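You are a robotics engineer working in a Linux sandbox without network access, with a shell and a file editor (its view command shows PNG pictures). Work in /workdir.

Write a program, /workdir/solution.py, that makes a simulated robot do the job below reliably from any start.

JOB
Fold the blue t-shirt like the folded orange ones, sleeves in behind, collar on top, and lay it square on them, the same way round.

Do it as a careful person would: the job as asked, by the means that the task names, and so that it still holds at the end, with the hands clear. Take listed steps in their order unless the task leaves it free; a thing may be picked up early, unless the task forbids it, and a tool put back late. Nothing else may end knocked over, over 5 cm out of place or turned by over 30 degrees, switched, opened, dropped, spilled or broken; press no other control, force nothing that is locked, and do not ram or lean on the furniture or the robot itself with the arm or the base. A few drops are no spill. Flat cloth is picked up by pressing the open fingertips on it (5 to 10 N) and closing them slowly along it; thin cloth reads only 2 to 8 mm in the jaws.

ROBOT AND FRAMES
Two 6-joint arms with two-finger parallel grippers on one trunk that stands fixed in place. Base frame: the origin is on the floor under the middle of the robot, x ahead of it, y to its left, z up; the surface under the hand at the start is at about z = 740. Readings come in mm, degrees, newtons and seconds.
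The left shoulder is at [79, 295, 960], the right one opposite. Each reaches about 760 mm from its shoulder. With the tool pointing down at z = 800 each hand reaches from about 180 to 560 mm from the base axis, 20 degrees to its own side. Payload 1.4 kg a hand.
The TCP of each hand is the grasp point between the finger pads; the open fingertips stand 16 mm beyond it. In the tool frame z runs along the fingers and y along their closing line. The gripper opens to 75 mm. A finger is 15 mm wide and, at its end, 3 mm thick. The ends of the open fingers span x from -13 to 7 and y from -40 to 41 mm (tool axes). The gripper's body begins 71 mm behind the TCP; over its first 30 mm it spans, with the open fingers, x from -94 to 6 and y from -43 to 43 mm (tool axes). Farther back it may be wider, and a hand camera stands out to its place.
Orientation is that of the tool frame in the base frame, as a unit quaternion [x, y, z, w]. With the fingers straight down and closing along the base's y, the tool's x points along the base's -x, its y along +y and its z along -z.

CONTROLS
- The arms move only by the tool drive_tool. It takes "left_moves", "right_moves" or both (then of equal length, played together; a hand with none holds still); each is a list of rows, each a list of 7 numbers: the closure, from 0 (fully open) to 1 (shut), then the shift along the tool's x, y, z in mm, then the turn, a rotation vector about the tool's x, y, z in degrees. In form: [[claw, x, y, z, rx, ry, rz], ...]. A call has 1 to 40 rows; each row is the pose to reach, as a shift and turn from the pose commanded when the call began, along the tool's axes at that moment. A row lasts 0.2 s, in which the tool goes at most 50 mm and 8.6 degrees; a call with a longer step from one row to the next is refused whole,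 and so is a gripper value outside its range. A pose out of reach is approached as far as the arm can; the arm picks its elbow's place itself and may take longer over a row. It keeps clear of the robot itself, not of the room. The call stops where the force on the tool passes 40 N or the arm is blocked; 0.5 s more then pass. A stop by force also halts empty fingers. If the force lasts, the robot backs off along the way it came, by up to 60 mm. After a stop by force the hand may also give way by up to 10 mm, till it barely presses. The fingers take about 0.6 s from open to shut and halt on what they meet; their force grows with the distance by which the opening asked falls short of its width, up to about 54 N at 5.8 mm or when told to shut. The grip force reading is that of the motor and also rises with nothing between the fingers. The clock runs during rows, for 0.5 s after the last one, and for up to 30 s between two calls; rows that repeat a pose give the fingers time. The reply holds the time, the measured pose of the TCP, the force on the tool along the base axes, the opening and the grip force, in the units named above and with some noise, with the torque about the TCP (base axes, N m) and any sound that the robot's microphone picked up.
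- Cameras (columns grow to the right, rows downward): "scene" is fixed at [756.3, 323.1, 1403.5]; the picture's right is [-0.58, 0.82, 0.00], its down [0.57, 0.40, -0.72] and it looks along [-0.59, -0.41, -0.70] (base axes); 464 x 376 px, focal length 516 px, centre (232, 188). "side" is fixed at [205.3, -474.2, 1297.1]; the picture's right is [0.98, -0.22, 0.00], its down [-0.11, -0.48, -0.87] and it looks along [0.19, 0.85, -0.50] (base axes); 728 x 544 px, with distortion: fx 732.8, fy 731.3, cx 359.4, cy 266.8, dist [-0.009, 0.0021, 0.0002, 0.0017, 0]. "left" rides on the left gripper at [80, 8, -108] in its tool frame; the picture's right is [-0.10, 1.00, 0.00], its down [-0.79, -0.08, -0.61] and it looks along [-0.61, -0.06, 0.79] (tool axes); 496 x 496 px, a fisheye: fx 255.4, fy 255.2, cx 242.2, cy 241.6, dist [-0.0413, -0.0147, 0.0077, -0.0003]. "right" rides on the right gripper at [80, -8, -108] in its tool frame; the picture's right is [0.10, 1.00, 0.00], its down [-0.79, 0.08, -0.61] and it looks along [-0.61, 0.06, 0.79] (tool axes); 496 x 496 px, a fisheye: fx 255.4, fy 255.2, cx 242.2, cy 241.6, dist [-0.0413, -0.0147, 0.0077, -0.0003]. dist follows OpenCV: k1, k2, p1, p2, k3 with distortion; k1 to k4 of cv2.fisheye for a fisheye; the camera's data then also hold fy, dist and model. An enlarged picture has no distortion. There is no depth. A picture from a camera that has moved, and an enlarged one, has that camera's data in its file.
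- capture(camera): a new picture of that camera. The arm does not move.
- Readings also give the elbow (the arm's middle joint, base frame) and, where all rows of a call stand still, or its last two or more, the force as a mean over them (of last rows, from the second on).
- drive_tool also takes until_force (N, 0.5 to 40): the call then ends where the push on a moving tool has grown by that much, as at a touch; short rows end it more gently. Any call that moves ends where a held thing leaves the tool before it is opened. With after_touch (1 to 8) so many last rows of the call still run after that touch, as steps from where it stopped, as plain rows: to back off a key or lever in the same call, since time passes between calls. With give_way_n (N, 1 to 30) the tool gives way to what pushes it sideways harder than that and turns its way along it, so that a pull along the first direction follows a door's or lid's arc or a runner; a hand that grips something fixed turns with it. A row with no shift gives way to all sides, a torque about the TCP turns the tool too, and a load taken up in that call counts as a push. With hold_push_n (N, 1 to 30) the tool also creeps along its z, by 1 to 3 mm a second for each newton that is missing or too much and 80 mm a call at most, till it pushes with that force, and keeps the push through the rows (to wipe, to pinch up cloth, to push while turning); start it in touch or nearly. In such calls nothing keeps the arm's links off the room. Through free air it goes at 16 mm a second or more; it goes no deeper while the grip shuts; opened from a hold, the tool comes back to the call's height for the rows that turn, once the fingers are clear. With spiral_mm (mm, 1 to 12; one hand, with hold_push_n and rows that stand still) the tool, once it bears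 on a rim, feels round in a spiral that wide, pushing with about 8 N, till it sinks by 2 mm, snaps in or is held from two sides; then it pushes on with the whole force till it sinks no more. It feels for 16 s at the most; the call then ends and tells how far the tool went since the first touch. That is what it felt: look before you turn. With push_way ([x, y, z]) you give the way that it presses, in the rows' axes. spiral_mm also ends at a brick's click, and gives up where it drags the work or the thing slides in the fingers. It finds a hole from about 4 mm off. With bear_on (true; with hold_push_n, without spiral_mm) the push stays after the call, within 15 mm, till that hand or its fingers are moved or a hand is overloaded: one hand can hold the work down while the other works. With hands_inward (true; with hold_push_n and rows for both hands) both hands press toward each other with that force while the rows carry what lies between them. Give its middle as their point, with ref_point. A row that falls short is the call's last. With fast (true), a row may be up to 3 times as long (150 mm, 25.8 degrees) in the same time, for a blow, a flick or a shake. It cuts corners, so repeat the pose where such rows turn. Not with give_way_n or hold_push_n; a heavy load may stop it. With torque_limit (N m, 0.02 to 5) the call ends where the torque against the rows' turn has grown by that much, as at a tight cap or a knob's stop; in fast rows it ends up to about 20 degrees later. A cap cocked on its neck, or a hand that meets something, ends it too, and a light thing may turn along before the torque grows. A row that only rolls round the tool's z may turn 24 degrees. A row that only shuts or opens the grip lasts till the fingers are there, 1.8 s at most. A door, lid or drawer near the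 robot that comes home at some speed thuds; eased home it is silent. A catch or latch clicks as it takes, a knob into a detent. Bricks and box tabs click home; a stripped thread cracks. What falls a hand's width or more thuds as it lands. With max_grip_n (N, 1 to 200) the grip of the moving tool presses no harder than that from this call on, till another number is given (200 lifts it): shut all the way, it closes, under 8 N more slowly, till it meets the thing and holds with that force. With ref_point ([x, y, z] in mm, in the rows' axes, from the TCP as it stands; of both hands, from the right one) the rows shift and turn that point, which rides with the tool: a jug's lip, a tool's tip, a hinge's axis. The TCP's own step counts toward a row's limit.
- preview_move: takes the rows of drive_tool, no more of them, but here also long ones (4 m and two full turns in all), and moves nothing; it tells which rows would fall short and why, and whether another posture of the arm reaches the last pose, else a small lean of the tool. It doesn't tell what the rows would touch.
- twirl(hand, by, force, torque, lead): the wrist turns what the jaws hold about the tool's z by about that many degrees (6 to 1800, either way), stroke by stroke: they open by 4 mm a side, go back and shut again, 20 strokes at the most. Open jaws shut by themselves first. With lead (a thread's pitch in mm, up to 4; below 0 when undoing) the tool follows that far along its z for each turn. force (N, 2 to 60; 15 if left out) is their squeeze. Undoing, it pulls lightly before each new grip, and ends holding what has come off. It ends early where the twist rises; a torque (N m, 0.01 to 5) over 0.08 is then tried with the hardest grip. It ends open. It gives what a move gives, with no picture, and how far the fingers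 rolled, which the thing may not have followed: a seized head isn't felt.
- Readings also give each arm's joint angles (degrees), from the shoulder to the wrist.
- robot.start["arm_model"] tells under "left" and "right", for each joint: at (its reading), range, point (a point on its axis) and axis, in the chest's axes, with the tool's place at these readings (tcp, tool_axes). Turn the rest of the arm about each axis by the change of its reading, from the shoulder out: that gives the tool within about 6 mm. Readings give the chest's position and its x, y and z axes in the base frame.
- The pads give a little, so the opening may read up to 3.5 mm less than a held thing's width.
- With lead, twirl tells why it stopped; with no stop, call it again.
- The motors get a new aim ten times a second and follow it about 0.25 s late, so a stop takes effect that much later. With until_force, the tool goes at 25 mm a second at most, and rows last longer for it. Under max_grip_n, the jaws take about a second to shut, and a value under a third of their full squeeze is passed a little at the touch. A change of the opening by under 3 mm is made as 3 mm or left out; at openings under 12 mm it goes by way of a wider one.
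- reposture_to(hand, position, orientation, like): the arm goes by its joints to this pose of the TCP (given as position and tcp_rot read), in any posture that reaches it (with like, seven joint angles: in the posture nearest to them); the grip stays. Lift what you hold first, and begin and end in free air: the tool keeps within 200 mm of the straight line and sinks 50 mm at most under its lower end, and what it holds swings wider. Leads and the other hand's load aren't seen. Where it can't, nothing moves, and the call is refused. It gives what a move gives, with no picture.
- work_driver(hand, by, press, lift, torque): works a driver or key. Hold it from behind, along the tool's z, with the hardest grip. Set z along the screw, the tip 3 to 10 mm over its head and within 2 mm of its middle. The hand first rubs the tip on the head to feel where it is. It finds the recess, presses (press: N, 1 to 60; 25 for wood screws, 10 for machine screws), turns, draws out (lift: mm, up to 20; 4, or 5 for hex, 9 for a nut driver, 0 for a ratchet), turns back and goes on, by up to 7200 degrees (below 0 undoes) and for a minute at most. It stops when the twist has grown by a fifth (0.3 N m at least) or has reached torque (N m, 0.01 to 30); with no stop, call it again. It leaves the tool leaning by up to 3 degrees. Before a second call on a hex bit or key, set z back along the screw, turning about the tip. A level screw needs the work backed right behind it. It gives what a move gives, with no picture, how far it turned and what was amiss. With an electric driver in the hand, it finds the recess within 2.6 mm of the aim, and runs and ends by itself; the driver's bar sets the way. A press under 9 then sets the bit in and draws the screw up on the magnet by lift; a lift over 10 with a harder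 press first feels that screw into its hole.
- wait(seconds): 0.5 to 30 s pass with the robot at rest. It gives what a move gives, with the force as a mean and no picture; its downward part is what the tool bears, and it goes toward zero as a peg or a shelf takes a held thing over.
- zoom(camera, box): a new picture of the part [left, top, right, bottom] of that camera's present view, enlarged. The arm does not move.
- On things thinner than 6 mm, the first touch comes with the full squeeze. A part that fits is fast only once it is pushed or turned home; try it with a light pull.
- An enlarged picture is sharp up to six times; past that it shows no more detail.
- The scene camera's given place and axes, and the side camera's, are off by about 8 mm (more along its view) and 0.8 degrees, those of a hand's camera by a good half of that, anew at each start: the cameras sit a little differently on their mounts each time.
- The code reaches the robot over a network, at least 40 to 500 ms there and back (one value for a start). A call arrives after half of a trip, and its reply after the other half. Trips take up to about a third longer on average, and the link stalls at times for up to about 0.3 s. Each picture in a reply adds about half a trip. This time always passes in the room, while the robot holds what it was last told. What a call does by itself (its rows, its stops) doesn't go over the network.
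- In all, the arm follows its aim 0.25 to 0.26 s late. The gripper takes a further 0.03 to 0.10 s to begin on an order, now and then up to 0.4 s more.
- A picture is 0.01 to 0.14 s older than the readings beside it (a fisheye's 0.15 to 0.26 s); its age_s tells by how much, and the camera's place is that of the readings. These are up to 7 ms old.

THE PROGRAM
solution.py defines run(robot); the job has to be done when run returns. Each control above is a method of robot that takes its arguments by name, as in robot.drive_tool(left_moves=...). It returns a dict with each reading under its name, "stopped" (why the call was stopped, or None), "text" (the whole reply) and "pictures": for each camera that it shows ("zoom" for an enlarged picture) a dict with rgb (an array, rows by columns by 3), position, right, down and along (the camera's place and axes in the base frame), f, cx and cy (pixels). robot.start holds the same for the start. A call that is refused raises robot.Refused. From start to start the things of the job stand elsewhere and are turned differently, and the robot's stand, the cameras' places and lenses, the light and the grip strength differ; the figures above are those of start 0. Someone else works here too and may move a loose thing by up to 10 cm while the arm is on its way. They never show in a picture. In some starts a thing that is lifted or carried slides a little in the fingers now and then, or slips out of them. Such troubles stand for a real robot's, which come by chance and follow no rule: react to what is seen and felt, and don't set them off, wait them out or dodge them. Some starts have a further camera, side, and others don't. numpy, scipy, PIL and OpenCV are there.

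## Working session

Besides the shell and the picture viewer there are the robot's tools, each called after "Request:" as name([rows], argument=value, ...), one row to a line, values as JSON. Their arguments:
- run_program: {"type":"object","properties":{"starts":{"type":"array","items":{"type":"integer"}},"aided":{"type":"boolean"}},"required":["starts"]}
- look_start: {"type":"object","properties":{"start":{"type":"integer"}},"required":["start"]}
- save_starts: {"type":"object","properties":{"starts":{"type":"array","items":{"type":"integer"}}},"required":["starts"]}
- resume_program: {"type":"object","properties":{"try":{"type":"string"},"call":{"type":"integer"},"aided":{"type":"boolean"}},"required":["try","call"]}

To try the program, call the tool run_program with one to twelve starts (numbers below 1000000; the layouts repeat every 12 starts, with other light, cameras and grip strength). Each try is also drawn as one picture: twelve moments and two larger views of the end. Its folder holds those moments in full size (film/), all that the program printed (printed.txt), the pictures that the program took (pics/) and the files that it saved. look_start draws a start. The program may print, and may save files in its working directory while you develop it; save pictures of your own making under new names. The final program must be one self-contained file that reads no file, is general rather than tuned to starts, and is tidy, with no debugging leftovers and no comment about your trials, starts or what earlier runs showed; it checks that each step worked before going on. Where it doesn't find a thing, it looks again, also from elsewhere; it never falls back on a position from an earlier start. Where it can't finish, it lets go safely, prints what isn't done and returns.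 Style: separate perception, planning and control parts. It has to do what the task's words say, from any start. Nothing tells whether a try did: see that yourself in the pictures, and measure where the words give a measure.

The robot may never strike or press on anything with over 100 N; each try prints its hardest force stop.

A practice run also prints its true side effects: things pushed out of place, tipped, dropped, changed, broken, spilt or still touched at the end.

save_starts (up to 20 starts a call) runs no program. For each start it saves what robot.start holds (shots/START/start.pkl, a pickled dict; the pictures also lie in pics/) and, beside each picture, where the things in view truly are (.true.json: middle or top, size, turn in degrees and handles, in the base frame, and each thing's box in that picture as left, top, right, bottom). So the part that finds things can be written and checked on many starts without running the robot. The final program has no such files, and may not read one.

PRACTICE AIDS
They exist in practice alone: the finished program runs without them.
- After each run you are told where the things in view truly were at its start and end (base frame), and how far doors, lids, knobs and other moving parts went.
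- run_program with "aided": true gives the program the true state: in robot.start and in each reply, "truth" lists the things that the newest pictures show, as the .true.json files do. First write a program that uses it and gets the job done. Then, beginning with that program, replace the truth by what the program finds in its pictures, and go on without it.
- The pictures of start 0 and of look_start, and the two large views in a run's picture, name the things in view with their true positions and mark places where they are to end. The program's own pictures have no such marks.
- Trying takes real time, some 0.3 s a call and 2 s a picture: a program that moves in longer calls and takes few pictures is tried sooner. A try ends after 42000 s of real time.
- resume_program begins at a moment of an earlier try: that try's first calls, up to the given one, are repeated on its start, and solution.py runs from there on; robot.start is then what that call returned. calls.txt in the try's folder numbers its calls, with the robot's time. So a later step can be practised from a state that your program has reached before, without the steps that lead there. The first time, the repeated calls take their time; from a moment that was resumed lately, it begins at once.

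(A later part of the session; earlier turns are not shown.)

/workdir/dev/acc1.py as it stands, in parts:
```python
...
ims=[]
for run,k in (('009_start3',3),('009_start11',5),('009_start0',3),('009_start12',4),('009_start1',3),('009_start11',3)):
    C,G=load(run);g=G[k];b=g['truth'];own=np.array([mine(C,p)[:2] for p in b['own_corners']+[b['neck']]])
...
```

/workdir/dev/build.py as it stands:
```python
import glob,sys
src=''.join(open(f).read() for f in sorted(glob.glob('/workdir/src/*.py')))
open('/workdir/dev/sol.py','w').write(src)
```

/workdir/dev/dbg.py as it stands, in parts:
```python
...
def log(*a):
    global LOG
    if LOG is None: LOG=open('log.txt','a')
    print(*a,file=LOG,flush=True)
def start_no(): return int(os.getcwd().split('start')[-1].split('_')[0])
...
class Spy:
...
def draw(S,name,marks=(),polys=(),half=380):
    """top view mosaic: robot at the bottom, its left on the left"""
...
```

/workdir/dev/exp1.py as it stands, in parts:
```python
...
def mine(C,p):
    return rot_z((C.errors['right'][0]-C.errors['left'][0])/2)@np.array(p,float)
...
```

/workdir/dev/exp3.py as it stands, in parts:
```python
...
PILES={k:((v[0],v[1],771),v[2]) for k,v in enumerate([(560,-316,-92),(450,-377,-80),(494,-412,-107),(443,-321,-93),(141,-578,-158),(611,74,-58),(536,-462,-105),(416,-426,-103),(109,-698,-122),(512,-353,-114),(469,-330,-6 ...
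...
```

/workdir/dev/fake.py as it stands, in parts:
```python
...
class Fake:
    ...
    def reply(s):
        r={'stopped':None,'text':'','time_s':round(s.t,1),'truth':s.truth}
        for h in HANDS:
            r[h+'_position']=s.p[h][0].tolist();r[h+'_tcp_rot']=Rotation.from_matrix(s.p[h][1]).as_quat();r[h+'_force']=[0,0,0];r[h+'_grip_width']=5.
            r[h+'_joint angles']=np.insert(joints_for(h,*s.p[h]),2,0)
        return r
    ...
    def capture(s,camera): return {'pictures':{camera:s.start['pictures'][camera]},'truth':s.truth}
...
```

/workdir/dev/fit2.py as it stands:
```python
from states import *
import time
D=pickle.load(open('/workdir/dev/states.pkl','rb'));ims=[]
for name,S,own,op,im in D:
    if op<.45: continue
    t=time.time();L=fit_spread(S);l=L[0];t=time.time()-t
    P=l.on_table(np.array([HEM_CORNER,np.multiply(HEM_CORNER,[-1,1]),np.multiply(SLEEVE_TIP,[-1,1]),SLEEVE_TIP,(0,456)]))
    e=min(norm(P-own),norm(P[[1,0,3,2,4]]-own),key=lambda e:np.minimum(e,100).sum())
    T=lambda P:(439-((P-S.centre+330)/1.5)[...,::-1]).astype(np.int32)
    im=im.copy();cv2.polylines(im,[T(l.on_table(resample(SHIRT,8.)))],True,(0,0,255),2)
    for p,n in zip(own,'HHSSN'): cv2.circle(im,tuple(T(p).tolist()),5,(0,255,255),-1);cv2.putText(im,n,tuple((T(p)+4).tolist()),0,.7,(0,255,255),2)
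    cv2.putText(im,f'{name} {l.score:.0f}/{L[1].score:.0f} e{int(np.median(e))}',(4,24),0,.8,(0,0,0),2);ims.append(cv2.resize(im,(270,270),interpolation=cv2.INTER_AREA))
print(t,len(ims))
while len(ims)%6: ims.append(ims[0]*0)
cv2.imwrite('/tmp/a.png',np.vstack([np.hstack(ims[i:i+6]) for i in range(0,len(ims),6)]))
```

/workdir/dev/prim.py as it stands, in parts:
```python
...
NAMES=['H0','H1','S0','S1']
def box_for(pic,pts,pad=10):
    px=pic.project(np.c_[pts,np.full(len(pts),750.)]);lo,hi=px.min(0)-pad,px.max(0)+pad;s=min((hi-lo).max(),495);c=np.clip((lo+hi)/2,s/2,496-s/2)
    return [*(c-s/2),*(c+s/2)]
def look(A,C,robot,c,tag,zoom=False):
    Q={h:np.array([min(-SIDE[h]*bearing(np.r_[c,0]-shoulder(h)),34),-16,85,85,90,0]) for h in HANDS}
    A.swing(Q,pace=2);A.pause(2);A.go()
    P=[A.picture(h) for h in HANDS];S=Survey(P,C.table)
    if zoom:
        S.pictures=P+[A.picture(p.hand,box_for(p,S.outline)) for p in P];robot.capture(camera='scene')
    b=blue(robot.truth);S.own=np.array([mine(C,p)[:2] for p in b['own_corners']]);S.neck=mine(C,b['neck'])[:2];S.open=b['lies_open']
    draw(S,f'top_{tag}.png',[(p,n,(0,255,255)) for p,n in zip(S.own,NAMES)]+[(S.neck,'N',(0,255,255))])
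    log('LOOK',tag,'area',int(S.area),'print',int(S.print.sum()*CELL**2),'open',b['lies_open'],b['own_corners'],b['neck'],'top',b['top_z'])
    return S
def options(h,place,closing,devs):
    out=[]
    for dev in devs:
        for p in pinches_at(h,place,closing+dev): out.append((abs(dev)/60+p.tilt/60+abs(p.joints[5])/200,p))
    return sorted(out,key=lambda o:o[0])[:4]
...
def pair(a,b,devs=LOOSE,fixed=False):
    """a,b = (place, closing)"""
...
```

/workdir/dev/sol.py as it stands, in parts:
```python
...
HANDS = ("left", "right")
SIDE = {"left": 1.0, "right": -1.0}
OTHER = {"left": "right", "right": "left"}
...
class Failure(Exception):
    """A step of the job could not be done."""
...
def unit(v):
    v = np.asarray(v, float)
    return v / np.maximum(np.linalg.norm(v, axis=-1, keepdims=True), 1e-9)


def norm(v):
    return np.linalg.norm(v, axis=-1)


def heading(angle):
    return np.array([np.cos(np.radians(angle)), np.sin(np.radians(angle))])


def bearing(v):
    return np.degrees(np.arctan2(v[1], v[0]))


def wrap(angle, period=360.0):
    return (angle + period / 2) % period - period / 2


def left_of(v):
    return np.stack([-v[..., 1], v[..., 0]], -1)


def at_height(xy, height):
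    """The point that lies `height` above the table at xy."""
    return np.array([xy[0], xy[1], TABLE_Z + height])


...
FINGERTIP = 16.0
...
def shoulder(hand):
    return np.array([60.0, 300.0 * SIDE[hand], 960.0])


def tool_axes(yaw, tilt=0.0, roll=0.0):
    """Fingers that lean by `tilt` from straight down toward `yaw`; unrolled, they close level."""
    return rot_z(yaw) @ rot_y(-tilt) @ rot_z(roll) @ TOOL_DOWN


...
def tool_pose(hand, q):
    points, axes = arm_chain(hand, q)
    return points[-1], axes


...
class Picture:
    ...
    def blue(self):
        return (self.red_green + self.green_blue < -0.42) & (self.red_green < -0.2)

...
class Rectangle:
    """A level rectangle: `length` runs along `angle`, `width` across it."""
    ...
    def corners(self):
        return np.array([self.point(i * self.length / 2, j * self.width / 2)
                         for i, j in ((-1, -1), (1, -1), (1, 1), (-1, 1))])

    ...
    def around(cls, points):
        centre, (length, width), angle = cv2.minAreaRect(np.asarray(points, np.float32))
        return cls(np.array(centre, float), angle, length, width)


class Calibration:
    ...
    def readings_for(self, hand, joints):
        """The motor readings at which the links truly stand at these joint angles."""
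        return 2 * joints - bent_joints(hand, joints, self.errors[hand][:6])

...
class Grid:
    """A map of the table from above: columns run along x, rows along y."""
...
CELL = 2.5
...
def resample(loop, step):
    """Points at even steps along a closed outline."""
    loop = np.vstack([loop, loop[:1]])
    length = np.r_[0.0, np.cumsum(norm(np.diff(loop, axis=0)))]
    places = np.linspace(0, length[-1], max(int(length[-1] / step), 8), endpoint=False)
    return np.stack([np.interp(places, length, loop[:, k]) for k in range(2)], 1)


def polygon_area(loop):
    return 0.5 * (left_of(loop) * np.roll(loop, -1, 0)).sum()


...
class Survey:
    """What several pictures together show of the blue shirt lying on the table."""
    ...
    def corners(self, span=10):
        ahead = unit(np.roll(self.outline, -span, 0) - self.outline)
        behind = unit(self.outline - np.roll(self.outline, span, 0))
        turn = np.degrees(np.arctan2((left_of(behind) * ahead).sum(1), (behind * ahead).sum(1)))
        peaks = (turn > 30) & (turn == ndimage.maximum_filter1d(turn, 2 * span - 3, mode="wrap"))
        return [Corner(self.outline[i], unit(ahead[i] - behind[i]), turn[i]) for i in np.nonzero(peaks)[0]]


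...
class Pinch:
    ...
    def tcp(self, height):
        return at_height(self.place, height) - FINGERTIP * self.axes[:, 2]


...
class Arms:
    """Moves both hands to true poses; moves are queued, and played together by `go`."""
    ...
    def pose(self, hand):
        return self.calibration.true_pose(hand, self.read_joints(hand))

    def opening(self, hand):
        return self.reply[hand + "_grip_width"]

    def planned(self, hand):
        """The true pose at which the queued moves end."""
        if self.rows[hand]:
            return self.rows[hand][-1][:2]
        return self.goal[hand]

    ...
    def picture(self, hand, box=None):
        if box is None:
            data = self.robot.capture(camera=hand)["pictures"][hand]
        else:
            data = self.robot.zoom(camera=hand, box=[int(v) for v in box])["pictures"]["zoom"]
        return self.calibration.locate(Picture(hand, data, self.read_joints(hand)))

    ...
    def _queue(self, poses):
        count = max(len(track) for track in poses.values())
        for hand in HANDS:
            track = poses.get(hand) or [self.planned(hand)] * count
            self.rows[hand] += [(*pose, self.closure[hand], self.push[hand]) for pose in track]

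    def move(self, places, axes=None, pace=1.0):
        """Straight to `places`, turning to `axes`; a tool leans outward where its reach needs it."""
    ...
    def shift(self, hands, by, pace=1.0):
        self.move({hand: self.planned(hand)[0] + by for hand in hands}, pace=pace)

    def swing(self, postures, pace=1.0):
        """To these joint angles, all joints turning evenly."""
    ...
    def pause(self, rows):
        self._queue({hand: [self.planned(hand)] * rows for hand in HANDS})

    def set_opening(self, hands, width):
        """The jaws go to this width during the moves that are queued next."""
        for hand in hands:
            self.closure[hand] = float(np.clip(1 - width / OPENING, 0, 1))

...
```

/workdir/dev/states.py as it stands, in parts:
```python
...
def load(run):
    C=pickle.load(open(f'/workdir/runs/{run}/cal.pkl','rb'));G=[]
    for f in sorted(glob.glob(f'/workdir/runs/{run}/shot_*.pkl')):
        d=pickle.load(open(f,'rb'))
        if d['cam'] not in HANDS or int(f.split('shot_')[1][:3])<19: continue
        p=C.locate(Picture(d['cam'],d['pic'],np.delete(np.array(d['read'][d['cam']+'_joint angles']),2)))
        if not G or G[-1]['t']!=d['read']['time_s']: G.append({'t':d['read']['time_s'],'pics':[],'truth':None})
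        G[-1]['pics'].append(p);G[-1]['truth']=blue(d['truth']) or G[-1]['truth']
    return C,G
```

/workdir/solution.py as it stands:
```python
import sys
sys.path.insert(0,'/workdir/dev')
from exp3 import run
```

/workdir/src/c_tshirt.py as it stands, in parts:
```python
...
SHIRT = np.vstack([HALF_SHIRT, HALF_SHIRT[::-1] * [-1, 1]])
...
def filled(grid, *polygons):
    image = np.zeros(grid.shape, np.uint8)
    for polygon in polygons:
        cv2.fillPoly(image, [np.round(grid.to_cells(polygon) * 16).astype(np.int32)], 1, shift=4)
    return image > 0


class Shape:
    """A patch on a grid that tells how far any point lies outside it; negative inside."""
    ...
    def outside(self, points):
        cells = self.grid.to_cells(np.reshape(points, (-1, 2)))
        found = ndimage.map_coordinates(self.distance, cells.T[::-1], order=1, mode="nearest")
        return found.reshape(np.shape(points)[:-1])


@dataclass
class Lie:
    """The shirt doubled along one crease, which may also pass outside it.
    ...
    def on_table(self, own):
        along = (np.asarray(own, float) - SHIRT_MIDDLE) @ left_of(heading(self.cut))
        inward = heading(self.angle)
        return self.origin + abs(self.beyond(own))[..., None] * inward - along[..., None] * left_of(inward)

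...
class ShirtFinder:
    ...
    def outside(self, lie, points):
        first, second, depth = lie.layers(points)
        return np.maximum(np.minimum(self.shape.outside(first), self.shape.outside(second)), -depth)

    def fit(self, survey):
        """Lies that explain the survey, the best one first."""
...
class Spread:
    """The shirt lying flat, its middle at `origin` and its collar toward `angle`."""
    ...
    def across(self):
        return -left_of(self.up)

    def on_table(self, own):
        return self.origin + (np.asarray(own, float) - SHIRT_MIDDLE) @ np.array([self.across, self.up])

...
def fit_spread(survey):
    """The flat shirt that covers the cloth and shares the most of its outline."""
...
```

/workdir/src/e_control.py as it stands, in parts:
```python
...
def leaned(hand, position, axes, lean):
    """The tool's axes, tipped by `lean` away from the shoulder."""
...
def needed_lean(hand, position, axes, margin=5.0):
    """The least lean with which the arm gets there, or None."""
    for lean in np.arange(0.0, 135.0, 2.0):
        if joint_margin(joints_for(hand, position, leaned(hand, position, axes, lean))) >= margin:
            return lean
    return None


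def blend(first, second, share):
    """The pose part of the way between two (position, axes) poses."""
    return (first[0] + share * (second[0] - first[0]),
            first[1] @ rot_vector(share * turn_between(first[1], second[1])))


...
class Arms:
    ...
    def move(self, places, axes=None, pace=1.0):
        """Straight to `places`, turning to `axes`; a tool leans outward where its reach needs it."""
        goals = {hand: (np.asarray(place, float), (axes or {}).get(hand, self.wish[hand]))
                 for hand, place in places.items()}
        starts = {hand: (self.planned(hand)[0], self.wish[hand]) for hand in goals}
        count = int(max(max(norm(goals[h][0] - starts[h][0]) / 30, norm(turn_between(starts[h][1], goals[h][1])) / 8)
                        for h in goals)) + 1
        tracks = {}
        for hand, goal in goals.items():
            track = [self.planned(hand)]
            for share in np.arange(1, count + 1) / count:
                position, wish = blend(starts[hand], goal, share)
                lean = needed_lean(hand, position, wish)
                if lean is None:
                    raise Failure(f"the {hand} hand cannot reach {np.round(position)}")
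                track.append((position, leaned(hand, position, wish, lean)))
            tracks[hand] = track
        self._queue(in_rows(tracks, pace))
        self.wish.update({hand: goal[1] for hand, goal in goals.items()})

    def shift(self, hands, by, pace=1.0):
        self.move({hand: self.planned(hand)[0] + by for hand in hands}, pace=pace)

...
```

View /tmp/a.png

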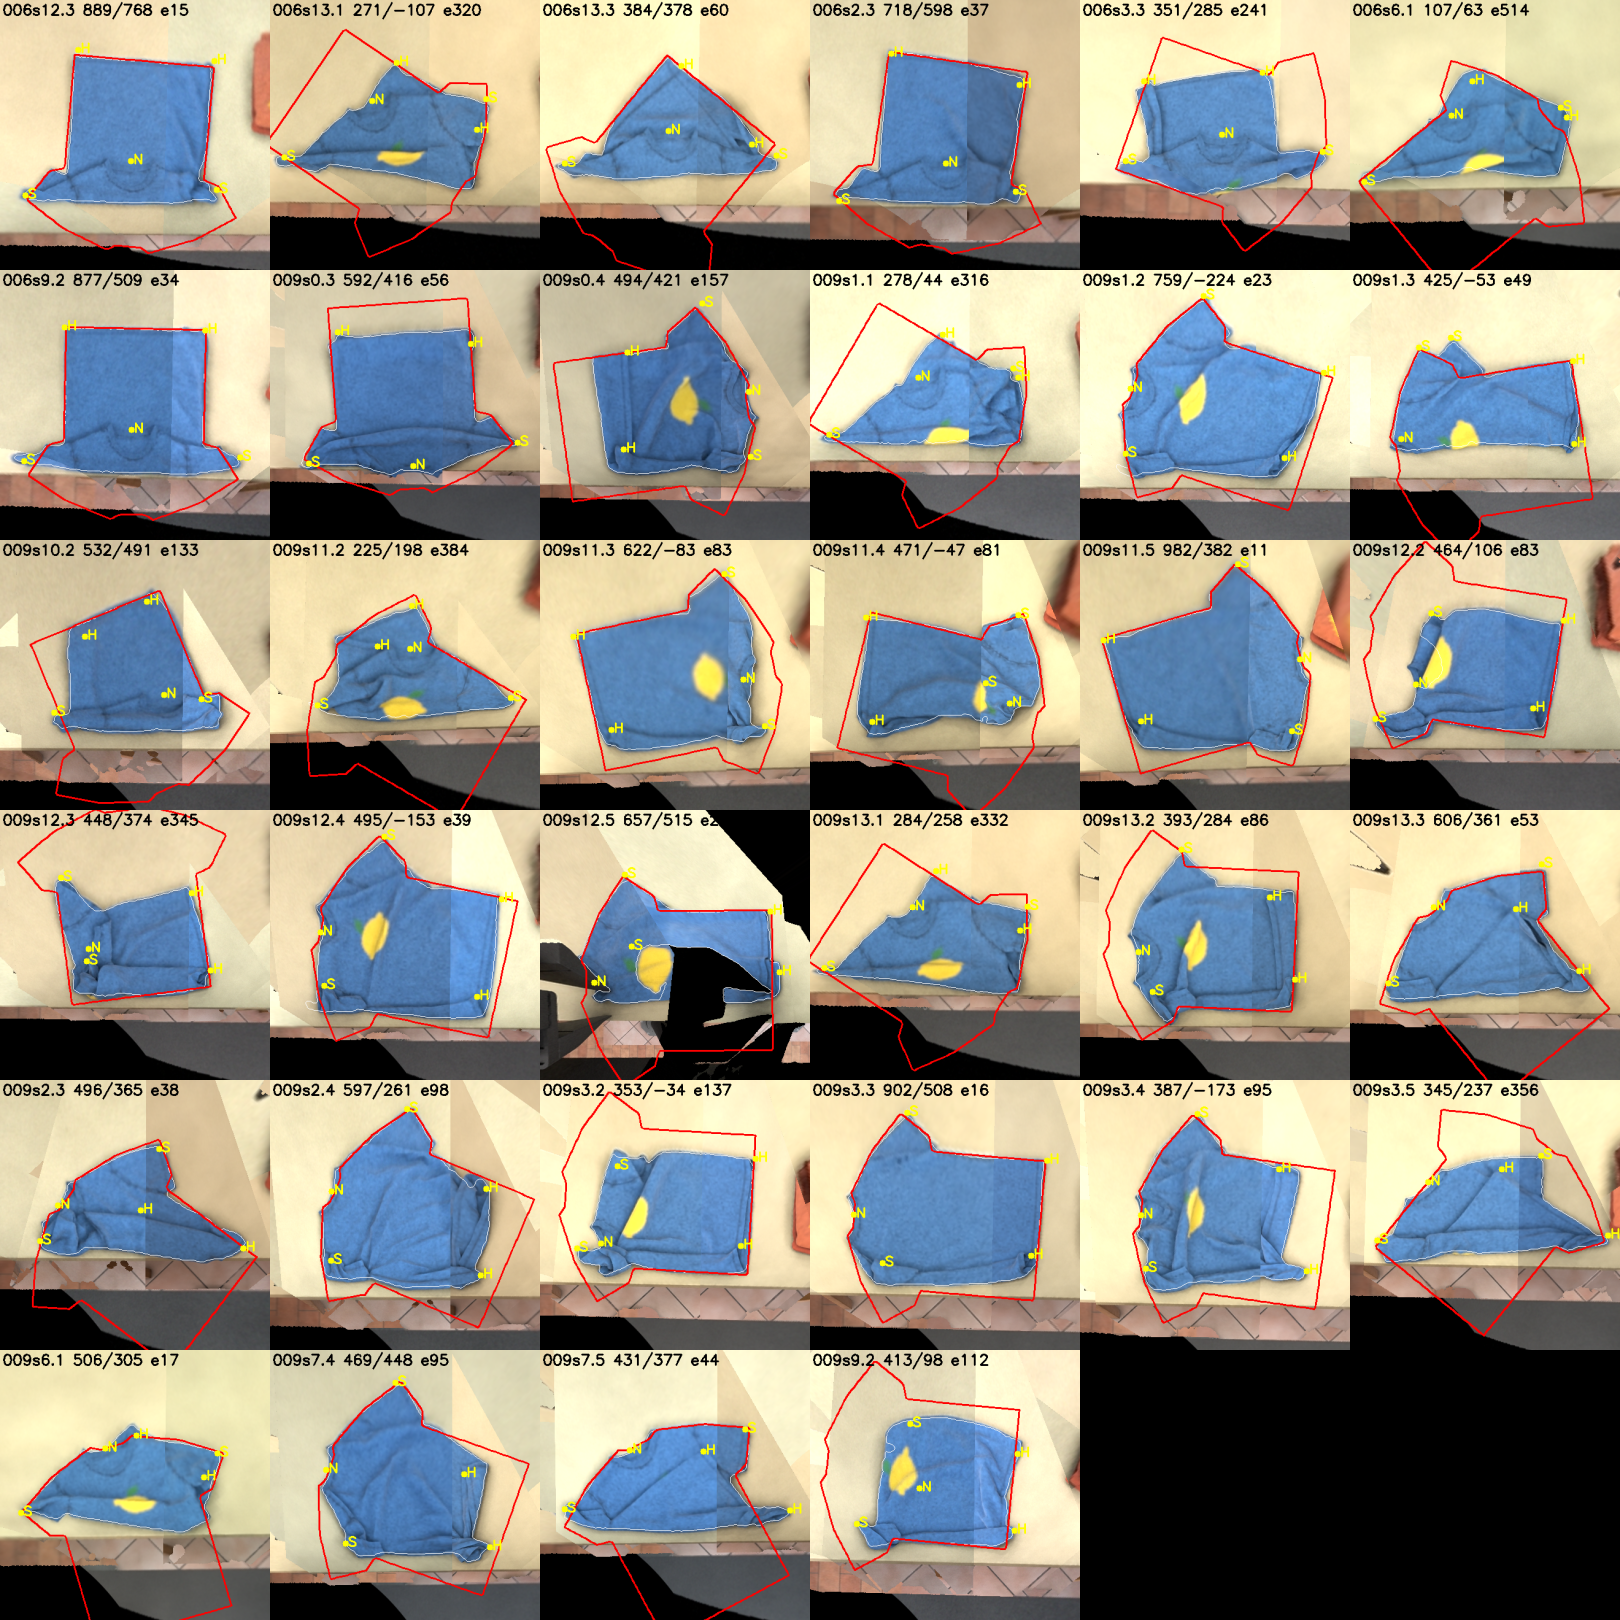

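```bash
cd /workdir && python - <<'E'
s=open('src/c_tshirt.py').read()
a=s.index('@dataclass\nclass Lie');b=s.index('@dataclass\nclass Spread')
open('dev/lie_old.py','w').write(s[a:b])
open('src/c_tshirt.py','w').write(s[:a]+s[b:])
E
python dev/build.py
cat > dev/exp4.py <<'E'
"""end-game trials from a resumed moment"""
from prim import *
import json
from exp3 import PILES,span_on
def resume(robot,run):
    C=pickle.load(open(f'/workdir/runs/{run}/cal.pkl','rb'));A=Arms(robot,C)
    for h in HANDS:   # commanded pose ~ read pose; a tiny stop-free call does not need it exactly
        A.aim[h]=AIM[h](C)
    return C,A
def survey_q(c): return {h:np.array([min(-SIDE[h]*bearing(np.r_[c,0]-shoulder(h)),34),-16,85,85,90,0]) for h in HANDS}
AIM={h:(lambda C,h=h:tool_pose(h,C.readings_for(h,survey_q(np.array([450,100]))[h]))) for h in HANDS}
def go(A):
    stop=A.go()
    if stop: log('STOPPED',stop);raise Failure(stop)
def see(A,C,robot,tag,marks=(),move=True):
    if move: A.swing(survey_q(np.array([450,100])),pace=2);A.pause(2);go(A)
    P=[A.picture(h) for h in HANDS];S=Survey(P,C.table)
    S=Survey(P+[A.picture(p.hand,box_for(p,S.outline,14)) for p in P],C.table)
    b=blue(robot.truth);S.own=np.array([mine(C,p)[:2] for p in b['own_corners']+[b['neck']]]);S.fit=fit_spread(S)[0]
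    draw(S,f'top_{tag}.png',[(p,n,(0,255,255)) for p,n in zip(S.own,NAMES+['N'])]+[(p,'',(0,255,0)) for p in marks],[S.fit.on_table(SHIRT)],half=330)
    log('LOOK',tag,'call',robot.n,'area',int(S.area),'print',int(S.print_area),'fit',S.fit,Rectangle.around(S.outline),b)
    return S
def edge_point(S,p,d):
    """where the ray from p (inside) along d leaves the cloth"""
    t=np.arange(0,400,1.);o=S.shape.outside(p+t[:,None]*d)>0
    return p+t[np.argmax(o)]*d
def pinch(A,P,width,slides=None,force=7,n=4):
    slides=slides or {h:np.zeros(2) for h in P}
    A.set_opening(P,width)
    A.move({h:p.tcp(90) for h,p in P.items()},{h:p.axes for h,p in P.items()},pace=2);go(A)
    A.move({h:p.tcp(30) for h,p in P.items()});A.move({h:p.tcp(0) for h,p in P.items()},pace=.2)
    for f in(.5,1):
        for h in P:A.push[h]=force*f
        A.pause(1)
    for i in range(n+1):
        A.set_opening(P,width*(1-i/n))
        for h in P:A.push[h]=force+.5*(i%2)
        A._queue({h:[(p.tcp(0)+np.r_[slides[h],0]*min((i+1)/n,1),p.axes)] for h,p in P.items()})
    A.pause(1);go(A)
    log('GRAB',*[(h,p.place,int(p.yaw),p.tilt,'err',A.pose(h)[0]+FINGERTIP*A.pose(h)[1][:,2]-at_height(p.place+slides[h],0),A.opening(h)) for h,p in P.items()])
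    for h in P:A.push[h]=0
    if min(A.opening(h) for h in P)<1.2: raise Failure('empty')
def release(A,hands,out,width=40,sweep=35,rise=0):
    out=np.r_[out,0];base={h:A.planned(h) for h in hands}
    for i in range(3):
        A.set_opening(hands,width*i/2);A._queue({h:[(base[h][0]+out*width/2*min((i+1)/2,1),base[h][1])] for h in hands})
    if sweep: A.shift(hands,out*sweep+[0,0,rise],pace=.4)
    A.shift(hands,[0,0,90],pace=1.5)
def fold_line(S,u,inset=20):
    F=S.fit;return [edge_point(S,F.on_table((u,v)),d*F.up)-inset*d*F.up for v,d in((100,-1),(350,1))]
def c_hold(A,S,side,x_edge,away=False,yc=100,width=55,shakes=2,depth=345):
    F=S.fit;P=pair(*[(p,F.angle+90) for p in fold_line(S,side*107)],devs=(0,-10,10,-20,20))
    pinch(A,P,width)
    d=P['left'].place-P['right'].place;gap=norm(d);turn=90-bearing(d)
    ax={h:tool_axes(wrap(P[h].yaw+turn)) for h in HANDS}
    at=lambda x,h,s=gap:{k:at_height((x,yc+SIDE[k]*s/2),h+16) for k in HANDS}
    A.shift(HANDS,[0,0,100],pace=1.3);A.move(at(470,500),ax,pace=2)
    for _ in range(shakes): A.move(at(590,500,gap-10),pace=3);A.move(at(470,500,gap-10),pace=3)
    a=-1 if away else 1;gap+=12
    A.move(at(x_edge+a*(depth+35),depth+40,gap),pace=1.5);A.pause(2)
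    A.move(at(x_edge+a*80,50,gap));A.move(at(x_edge+a*25,8,gap),pace=.5)
    release(A,HANDS,np.array([-a,0]))
def far_side(S): return np.sign(S.fit.across[0])
def straight_edge(S,p,d,half=130):
    """line fitted to the outline where rays from around p along d leave the cloth"""
    E=np.array([edge_point(S,p+t*left_of(d),d) for t in np.linspace(-half,half,11)]);c=E.mean(0);v=np.linalg.svd(E-c)[2][0]
    n=left_of(v);return c,n*np.sign(n@d)
def fold_over(A,S,side):
    F=S.fit;c,n=straight_edge(S,F.on_table((0,220)),-side*F.across);a=-n;line=c+215*a
    K=S.corners();corner=lambda own:min(K,key=lambda k:norm(k.tip-F.on_table(own))).tip
    hem=corner((side*171,0))-14*a+16*F.up;tip=corner((side*257,363))-28*a
    log('FOLD2 edge',c,n,'seam at',(hem-c)@a+14,'tip at',(tip-c)@a+28)
    best=None;hh,ht=('left','right') if hem[1]>tip[1] else('right','left')
    P=pair((hem,bearing(a)),(tip,bearing(a)+90),devs=(0,-15,15,-30,30,-45,45,-60,60,90))
    pinch(A,P,55,{hh:-a*0,ht:a*0})
    r={h:(P[h].place-line)@a+(6 if h==hh else 0) for h in HANDS}
    for ang in(30,60,90,120,150,172):
        co,si=heading(ang)
        A.move({h:at_height(P[h].place+a*r[h]*(co-1),0)+[0,0,16+r[h]*si*.85+ang/180*12] for h in HANDS},{h:tool_axes(P[h].yaw,P[h].tilt) for h in HANDS},pace=.8)
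    release(A,HANDS,-a,width=40,sweep=25,rise=4)
def strip_frame(S,up):
    R=Rectangle.around(S.outline);v=R.along if R.length>R.width else left_of(R.along);v=v*np.sign(v@up)
    c1,n1=straight_edge(S,R.centre,left_of(v),110);c2,n2=straight_edge(S,R.centre,-left_of(v),110)
    v=-left_of(unit(n1-n2));c=(c1+c2)/2;t=(S.outline-c)@v;hem=edge_point(S,c,-v)
    log('STRIP width',norm(c1-c2),'length',t.max()-(hem-c)@v)
    return hem,v,t.max()-(hem-c)@v
def one(place,closing,hands=HANDS,devs=(0,-10,10)):
    return min((o for h in hands for o in options(h,place,closing,devs)),key=lambda o:o[0])[1]
def hem_fold(A,S,up,top=243):
    hem,v,L=strip_frame(S,up);half=L-top
    p=one(hem+4*v,bearing(v),['left' if hem[1]>100 else 'right']);h=p.hand
    pinch(A,{h:p},55,{h:v*26});r=half-30;line=hem+half*v
    for ang in(25,50,75,100,125,150,174):
        co,si=heading(ang);A.move({h:at_height(line-v*r*co,16+r*si*.8+ang/180*18)},pace=.9)
    release(A,[h],v,sweep=25,rise=4)
    return v
def pile_of(C,st):
    c,yaw=PILES[st%12];return mine(C,c)[:2],yaw+90+bearing(mine(C,[1,0,0]))
def place(A,C,robot,p,v,grip,flip):
    h=p.hand;pc,ang=pile_of(C,start_no());w=heading(ang);yaw=wrap(p.yaw+ang-bearing(v)+(180 if flip else 0));log('PILE',pc,ang,'yaw',yaw)
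    on=lambda s,z:{h:np.r_[pc+s*w,781+z+16]};D=244-grip
    A.move({h:A.planned(h)[0]*[1,1,0]+[0,0,781+16+D+45]});A.move(on(130,D+45),{h:tool_axes(yaw)},pace=1.2);A.pause(4);go(A)
    q=A.picture(OTHER[h]);robot.capture(camera='scene')
    A.move(on(125,D-5),pace=.5);A.move(on(-122+grip+40,45),pace=.8);A.move(on(-122+grip,18),pace=.5)
    release(A,[h],-w,sweep=30)
    A.swing({'right':np.array([bearing(np.r_[pc,0]-shoulder('right')),-5,80,85,90,0]),'left':np.array([45,-16,85,85,90,0.])},pace=2);A.pause(2);go(A)
    for k in HANDS:
        q=A.picture(k);A.picture(k,box_for(q,Rectangle(pc,ang,330,330).corners()))
    log('END',robot.truth)
def carry_B(A,C,robot,S,up):
    R=Rectangle.around(S.outline);v=max((heading(R.angle+90*k) for k in range(4)),key=lambda d:d@up)
    e,n=straight_edge(S,R.centre,-v,70);v=-n;e=e+left_of(v)*((R.centre-e)@left_of(v))
    o=options('right',e+4*v,bearing(v),(0,));log('OPTS',[(c,p.yaw,p.tilt) for c,p in o])
    pc,ang=pile_of(C,start_no())
    p=min((p for c,p in o),key=lambda p:abs(wrap(p.yaw+ang-bearing(v))))
    pinch(A,{'right':p},60,{'right':v*28})
    for ang in(25,50,75):
        co,si=heading(ang);A.move({'right':at_height(e+v*(244-212*co),16+212*si)},pace=.9)
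    place(A,C,robot,p,v,32,False)
def save(A,tag): pickle.dump(A.aim,open(f'aim_{tag}.pkl','wb'))
def run(robot):
    robot=Spy(robot);C,A=resume(robot,'009_start3')
    try:
        S=see(A,C,robot,0,move=False);c_hold(A,S,far_side(S),275)
        S=see(A,C,robot,1);c_hold(A,S,far_side(S),275)
        S=see(A,C,robot,2);up=S.fit.up;fold_over(A,S,far_side(S))
        S=see(A,C,robot,3);up=hem_fold(A,S,up)
        S=see(A,C,robot,4);carry_B(A,C,robot,S,up)
    except Exception: log(traceback.format_exc())
E
cat > dev/dry4.py <<'E'
import os,sys;sys.path.insert(0,'/workdir/dev')
os.makedirs('/tmp/x_start3',exist_ok=True);os.chdir('/tmp/x_start3');open('log.txt','w')
from fake import *
import exp4,states
C,G=states.load('009_start3');S0=Survey(G[3]['pics'],C.table)
def synth(P):
    S=Survey.__new__(Survey);S.grid=g=Grid((0,-500),(900,600),CELL);S.mask=filled(g,P);S.shape=Shape(g,S.mask);S.print_area=0
    S.outline=resample(P,4.);S.outline=S.outline if polygon_area(S.outline)>0 else S.outline[::-1];S.centre=g.points[S.mask].mean(0);return S
def see(A,C,robot,tag,marks=(),move=True):
    if move: A.swing(exp4.survey_q(np.array([450,100])),pace=2);A.pause(2);A.go()
    F=Spread(np.array([382.,100]),90.);P=SHIRT.copy();P[:,0]=np.maximum(P[:,0],-107)
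    if tag>=3: P[:,0]=np.minimum(P[:,0],107)
    if tag>=4: P[:,1]=np.maximum(P[:,1],224)
    S=S0 if tag==0 else synth(F.on_table(P));S.fit=fit_spread(S)[0];return S
exp4.see=see
r=Fake(3);r.p={h:exp4.AIM[h](C) for h in HANDS};r.start.update(r.reply())
exp4.run(r);print(open('log.txt').read())
E
python dev/dry4.py | cut -c1-260
```

```text
#1 drive_tool t=2.4 real=0/0 rows=8 {'fast': True} L [542, 317, 851] F[0, 0, 0] w5.0 R [515, -78, 847] F[0, 0, 0] w5.0 
#2 drive_tool t=6.0 real=0/0 rows=14  L [528, 321, 737] F[0, 0, 0] w5.0 R [504, -79, 731] F[0, 0, 0] w5.0 
GRAB ('left', array([541.9, 303.8]), 85, 0, 'err', array([-15.3,   4.1, -23.8]), 5.0) ('right', array([507.9, -97.8]), 85, 0, 'err', array([-12.3,  -1.4, -24.7]), 5.0)
#3 drive_tool t=14.8 real=0/0 rows=40 {'fast': True} L [263, 300, 886] F[0, 0, 0] w5.0 R [260, -88, 885] F[0, 0, 0] w5.0 
#4 drive_tool t=17.4 real=0/0 rows=9 {'fast': True} L [255, 203, 1122] F[0, 0, 0] w5.0 R [251, -162, 1126] F[0, 0, 0] w5.0 
#5 drive_tool t=19.2 real=0/1 rows=5 {'fast': True} L [487, 300, 849] F[0, 0, 0] w5.0 R [498, -103, 846] F[0, 0, 0] w5.0 
#6 drive_tool t=22.8 real=0/1 rows=14  L [474, 296, 739] F[0, 0, 0] w5.0 R [486, -104, 734] F[0, 0, 0] w5.0 
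GRAB ('left', array([491.4, 287.5]), -90, 0, 'err', array([-14.9,  -3.7, -19.2]), 5.0) ('right', array([ 490.3, -121.5]), 89, 0, 'err', array([-13. ,  -1.1, -22.3]), 5.0)
#7 drive_tool t=31.6 real=0/1 rows=40 {'fast': True} L [267, 294, 905] F[0, 0, 0] w5.0 R [266, -91, 907] F[0, 0, 0] w5.0 
#8 drive_tool t=33.6 real=0/1 rows=6 {'fast': True} L [255, 203, 1122] F[0, 0, 0] w5.0 R [251, -162, 1126] F[0, 0, 0] w5.0 
FOLD2 edge [273.2  80.1] [-1. -0.] seam at 279.38643936472226 tip at 365.60802129093815
#9 drive_tool t=35.4 real=0/1 rows=5 {'fast': True} L [606, 237, 850] F[0, 0, 0] w5.0 R [547, -104, 848] F[0, 0, 0] w5.0 
#10 drive_tool t=39.0 real=0/1 rows=14  L [581, 239, 728] F[0, 0, 0] w5.0 R [535, -105, 730] F[0, 0, 0] w5.0 
GRAB ('left', array([610.5, 222.3]), 0, 20, 'err', array([-27.2,   3.6, -32.3]), 5.0) ('right', array([ 539., -124.]), 90, 0, 'err', array([-13.7,  -0.6, -26.6]), 5.0)
#11 drive_tool t=44.8 real=0/1 rows=25 {'fast': True} L [255, 203, 1122] F[0, 0, 0] w5.0 R [251, -162, 1126] F[0, 0, 0] w5.0 
STRIP width 219.0 length 468.3755004845347
#12 drive_tool t=46.4 real=0/1 rows=4 {'fast': True} L [255, 203, 1122] F[0, 0, 0] w5.0 R [391, -122, 844] F[0, 0, 0] w5.0 
#13 drive_tool t=50.0 real=0/1 rows=14  L [255, 203, 1122] F[0, 0, 0] w5.0 R [386, -100, 740] F[0, 0, 0] w5.0 
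GRAB ('right', array([ 382.5, -137.6]), 0, 0, 'err', array([ -4.2,  -5. , -14.5]), 5.0)
Traceback (most recent call last):
  File "/workdir/dev/exp4.py", line 128, in run
    S=see(A,C,robot,4);carry_B(A,C,robot,S,up)
  File "/workdir/dev/dry4.py", line 10, in see
    if move: A.swing(exp4.survey_q(np.array([450,100])),pace=2);A.pause(2);A.go()
                                                                           ~~~~^^
  File "/workdir/dev/sol.py", line 803, in go
    position, axes = self._command(hand, position, axes, push)
                     ~~~~~~~~~~~~~^^^^^^^^^^^^^^^^^^^^^^^^^^^^
  File "/workdir/dev/sol.py", line 791, in _command
    raise Failure(f"the {hand} hand cannot reach {np.round(position)}")
sol.Failure: the right hand cannot reach [382. 298. 790.]
```

```bash
cd /workdir && sed -i "s/\['left' if hem\[1\]>100 else 'right'\]/['left']/" dev/exp4.py && python dev/dry4.py | cut -c1-260 | tail -14; sed -i 's/F=Spread(np.array(\[382.,100\]),90.)/F=Spread(np.array([382.,100]),float(os.environ.get("ANG",90)))/; s/P\[:,0\]=np.maximum(P\[:,0\],-107)$/k=np.sign(F.across[0]);P[:,0]=k*np.maximum(k*P[:,0],-107)/; s/if tag>=3: P\[:,0\]=np.minimum(P\[:,0\],107)/if tag>=3: P[:,0]=np.clip(P[:,0],-107,107)/' dev/dry4.py; ANG=-90 python dev/dry4.py | cut -c1-260 | tail -18
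```

```text
    ~~~~~^^^^^^^^^^^^^^^^^^^^^^^^^^^^^^^^^
  File "/workdir/dev/exp4.py", line 39, in pinch
    A.pause(1);go(A)
               ~~^^^
  File "/workdir/dev/exp4.py", line 13, in go
    stop=A.go()
  File "/workdir/dev/sol.py", line 803, in go
    position, axes = self._command(hand, position, axes, push)
                     ~~~~~~~~~~~~~^^^^^^^^^^^^^^^^^^^^^^^^^^^^
  File "/workdir/dev/sol.py", line 791, in _command
    raise Failure(f"the {hand} hand cannot reach {np.round(position)}")
sol.Failure: the right hand cannot reach [381. 115. 756.]


STRIP width 219.0 length 468.3755004845347
#12 drive_tool t=49.0 real=0/1 rows=4 {'fast': True} L [379, 344, 848] F[0, 0, 0] w5.0 R [251, -162, 1126] F[0, 0, 0] w5.0 
#13 drive_tool t=52.6 real=0/1 rows=14  L [377, 318, 747] F[0, 0, 0] w5.0 R [251, -162, 1126] F[0, 0, 0] w5.0 
GRAB ('left', array([382.5, 337.6]), 0, 0, 'err', array([ -3.3,  -0.3, -11. ]), 5.0)
Traceback (most recent call last):
  File "/workdir/dev/exp4.py", line 128, in run
    S=see(A,C,robot,4);carry_B(A,C,robot,S,up)
  File "/workdir/dev/dry4.py", line 10, in see
    if move: A.swing(exp4.survey_q(np.array([450,100])),pace=2);A.pause(2);A.go()
                                                                           ~~~~^^
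  File "/workdir/dev/sol.py", line 803, in go
    position, axes = self._command(hand, position, axes, push)
                     ~~~~~~~~~~~~~^^^^^^^^^^^^^^^^^^^^^^^^^^^^
  File "/workdir/dev/sol.py", line 791, in _command
    raise Failure(f"the {hand} hand cannot reach {np.round(position)}")
sol.Failure: the left hand cannot reach [382. -88. 790.]
```

```bash
cd /workdir && python - <<'E'
s=open('src/e_control.py').read()
s=s.replace('''                position, wish = blend(starts[hand], goal, share)
                lean = needed_lean(hand, position, wish)
                if lean is None:
                    raise Failure(f"the {hand} hand cannot reach {np.round(position)}")
                track.append((position, leaned(hand, position, wish, lean)))
''','''                track.append(within_reach(hand, *blend(starts[hand], goal, share)))
''')
s=s.replace('''def blend(first''','''def within_reach(hand, position, axes):
    lean = needed_lean(hand, position, axes)
    if lean is None:
        raise Failure(f"the {hand} hand cannot reach {np.round(position)}")
    return position, leaned(hand, position, axes, lean)


def blend(first''')
s=s.replace('''    def shift(self''','''    def step(self, places):
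        """One row to places close by."""
        self._queue({hand: [within_reach(hand, place, self.wish[hand])] for hand, place in places.items()})

    def shift(self''')
open('src/e_control.py','w').write(s)
s=open('dev/exp4.py').read()
s=s.replace("A._queue({h:[(p.tcp(0)+np.r_[slides[h],0]*min((i+1)/n,1),p.axes)] for h,p in P.items()})","A.step({h:p.tcp(0)+np.r_[slides[h],0]*min((i+1)/n,1) for h,p in P.items()})")
s=s.replace("A._queue({h:[(base[h][0]+out*width/2*min((i+1)/2,1),base[h][1])] for h in hands})","A.step({h:base[h][0]+out*width/2*min((i+1)/2,1) for h in hands})")
s=s.replace("p=one(hem+4*v,bearing(v),['left'])","p=one(hem+30*v,bearing(v),['left']);p.place=p.place-26*v").replace("o=options('right',e+4*v,bearing(v),(0,))","o=options('right',e+32*v,bearing(v),(0,))").replace("    pinch(A,{'right':p},60","    p.place=p.place-28*v;pinch(A,{'right':p},60")
open('dev/exp4.py','w').write(s)
E
python dev/build.py; for a in 90 -90; do ANG=$a python dev/dry4.py | cut -c1-260 | tail -18; done
```

```text
#13 drive_tool t=50.2 real=0/1 rows=14  L [381, -91, 734] F[0, 0, 0] w5.0 R [251, -162, 1126] F[0, 0, 0] w5.0 
GRAB ('left', array([ 382.5, -137.6]), 0, 10, 'err', array([ -9.8,  13.9, -27. ]), 5.0)
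#14 drive_tool t=56.6 real=0/2 rows=28 {'fast': True} L [255, 203, 1122] F[0, 0, 0] w5.0 R [251, -162, 1126] F[0, 0, 0] w5.0 
OPTS [(np.float64(0.4206204015297238), np.float64(0.0), 10)]
#15 drive_tool t=58.4 real=0/2 rows=5 {'fast': True} L [255, 203, 1122] F[0, 0, 0] w5.0 R [379, 109, 848] F[0, 0, 0] w5.0 
#16 drive_tool t=62.0 real=0/2 rows=14  L [255, 203, 1122] F[0, 0, 0] w5.0 R [369, 124, 730] F[0, 0, 0] w5.0 
GRAB ('right', array([382. ,  87.3]), 0, 10, 'err', array([ -9.8, -14. , -27.3]), 5.0)
PILE [ 433.2 -334.1] -4.711768760627514 yaw -94.7117687606275
#17 drive_tool t=68.2 real=0/2 rows=27 {'fast': True} L [255, 203, 1122] F[0, 0, 0] w5.0 R [578, -333, 1062] F[0, 0, 0] w5.0 
#18 capture left real=0
#19 capture scene real=0
#20 drive_tool t=74.6 real=0/2 rows=28 {'fast': True} L [216, 148, 1122] F[0, 0, 0] w5.0 R [334, -317, 1106] F[0, 0, 0] w5.0 
#21 capture left real=0
#22 zoom left real=0
#23 capture right real=0
#24 zoom right real=0
END [{'name': 'blue t-shirt', 'centre': [553.0, 35.0, 766.0], 'corners': [[599.0, -91.0, 769.0], [652.0, 102.0, 743.0], [496.0, 173.0, 748.0], [444.0, -34.0, 745.0]], 'top_z': 820.0, 'own_corners': [[507.0, -4.0, 746.0], [518.0, 49.0, 742.0], [572.0, 6.0, 741.

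#13 drive_tool t=52.6 real=0/1 rows=14  L [377, 318, 747] F[0, 0, 0] w5.0 R [251, -162, 1126] F[0, 0, 0] w5.0 
GRAB ('left', array([382.5, 337.6]), 0, 0, 'err', array([ -3.3,  -0.3, -11. ]), 5.0)
#14 drive_tool t=59.2 real=0/2 rows=29 {'fast': True} L [255, 203, 1122] F[0, 0, 0] w5.0 R [251, -162, 1126] F[0, 0, 0] w5.0 
OPTS [(np.float64(0.32133236874080995), np.float64(0.0), 5)]
#15 drive_tool t=61.0 real=0/2 rows=5 {'fast': True} L [255, 203, 1122] F[0, 0, 0] w5.0 R [379, 134, 850] F[0, 0, 0] w5.0 
#16 drive_tool t=64.6 real=0/2 rows=14  L [255, 203, 1122] F[0, 0, 0] w5.0 R [374, 95, 732] F[0, 0, 0] w5.0 
GRAB ('right', array([382. , 112.7]), 0, 5, 'err', array([ -7.2, -11.9, -25.1]), 5.0)
PILE [ 433.2 -334.1] -4.711768760627514 yaw 85.28823123937252
#17 drive_tool t=70.4 real=0/2 rows=25 {'fast': True} L [255, 203, 1122] F[0, 0, 0] w5.0 R [577, -331, 1061] F[0, 0, 0] w5.0 
#18 capture left real=0
#19 capture scene real=0
#20 drive_tool t=76.8 real=0/2 rows=28 {'fast': True} L [216, 148, 1122] F[0, 0, 0] w5.0 R [334, -317, 1106] F[0, 0, 0] w5.0 
#21 capture left real=0
#22 zoom left real=0
#23 capture right real=0
#24 zoom right real=0
END [{'name': 'blue t-shirt', 'centre': [553.0, 35.0, 766.0], 'corners': [[599.0, -91.0, 769.0], [652.0, 102.0, 743.0], [496.0, 173.0, 748.0], [444.0, -34.0, 745.0]], 'top_z': 820.0, 'own_corners': [[507.0, -4.0, 746.0], [518.0, 49.0, 742.0], [572.0, 6.0, 741.
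```

```bash
cd /workdir && sed -i 's/place(A,C,robot,p,v,32,False)/place(A,C,robot,p,v,32,True)/; s/key=lambda p:abs(wrap(p.yaw+ang-bearing(v))))/key=lambda p:abs(wrap(p.yaw+ang-bearing(v)+180)))/' dev/exp4.py && python - <<'E'
s=open('/workdir/dev/exp4.py').read()
s=s.replace("    b=blue(robot.truth);S.own","    save(A,tag);b=blue(robot.truth);S.own")
open('/workdir/dev/exp4.py','w').write(s)
E
for a in 90 -90; do ANG=$a python dev/dry4.py | cut -c1-160 | tail -11 | head -4; done; printf "import sys\nsys.path.insert(0,'/workdir/dev')\nfrom exp4 import run\n" > solution.py
```

```text
PILE [ 433.2 -334.1] -4.711768760627514 yaw 85.28823123937252
#17 drive_tool t=68.4 real=0/2 rows=28 {'fast': True} L [255, 203, 1122] F[0, 0, 0] w5.0 R [577, -331, 1061] F[0, 0, 0] w5.0 
#18 capture left real=0
#19 capture scene real=0
PILE [ 433.2 -334.1] -4.711768760627514 yaw -94.71176876062748
#17 drive_tool t=70.4 real=0/2 rows=25 {'fast': True} L [255, 203, 1122] F[0, 0, 0] w5.0 R [578, -333, 1062] F[0, 0, 0] w5.0 
#18 capture left real=0
#19 capture scene real=0
```

Request:
resume_program(try="009_start3", call=47, aided=true)

```text
start 3: the program ran to its end; ended at 182 s after 44 calls; force stops 0; side effects: ct tee is still touched; picture: runs/010_start3/film.png
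truly, at the start (base frame, mm): blue t-shirt middle [553.0, 35.0, 766.0], its own corners (two of the hem, then the upper outer ends) [[507.0, -4.0, 746.0], [518.0, 49.0, 742.0], [572.0, 6.0, 741.0], [508.0, 174.0, 747.0]], the middle of its top edge [580.0, 83.0, 742.0], 20% lying open; folded orange t-shirt middle [443.0, -321.0, 771.0], turned -93.0 degrees; folded orange t-shirt middle [441.0, -320.0, 750.0], turned -96.0 degrees
truly, at the end (base frame, mm): blue t-shirt middle [363.0, 250.0, 784.0], its own corners (two of the hem, then the upper outer ends) [[370.0, 329.0, 759.0], [343.0, 227.0, 777.0], [423.0, 262.0, 749.0], [393.0, 280.0, 750.0]], the middle of its top edge [377.0, 336.0, 742.0], 15% lying open
```

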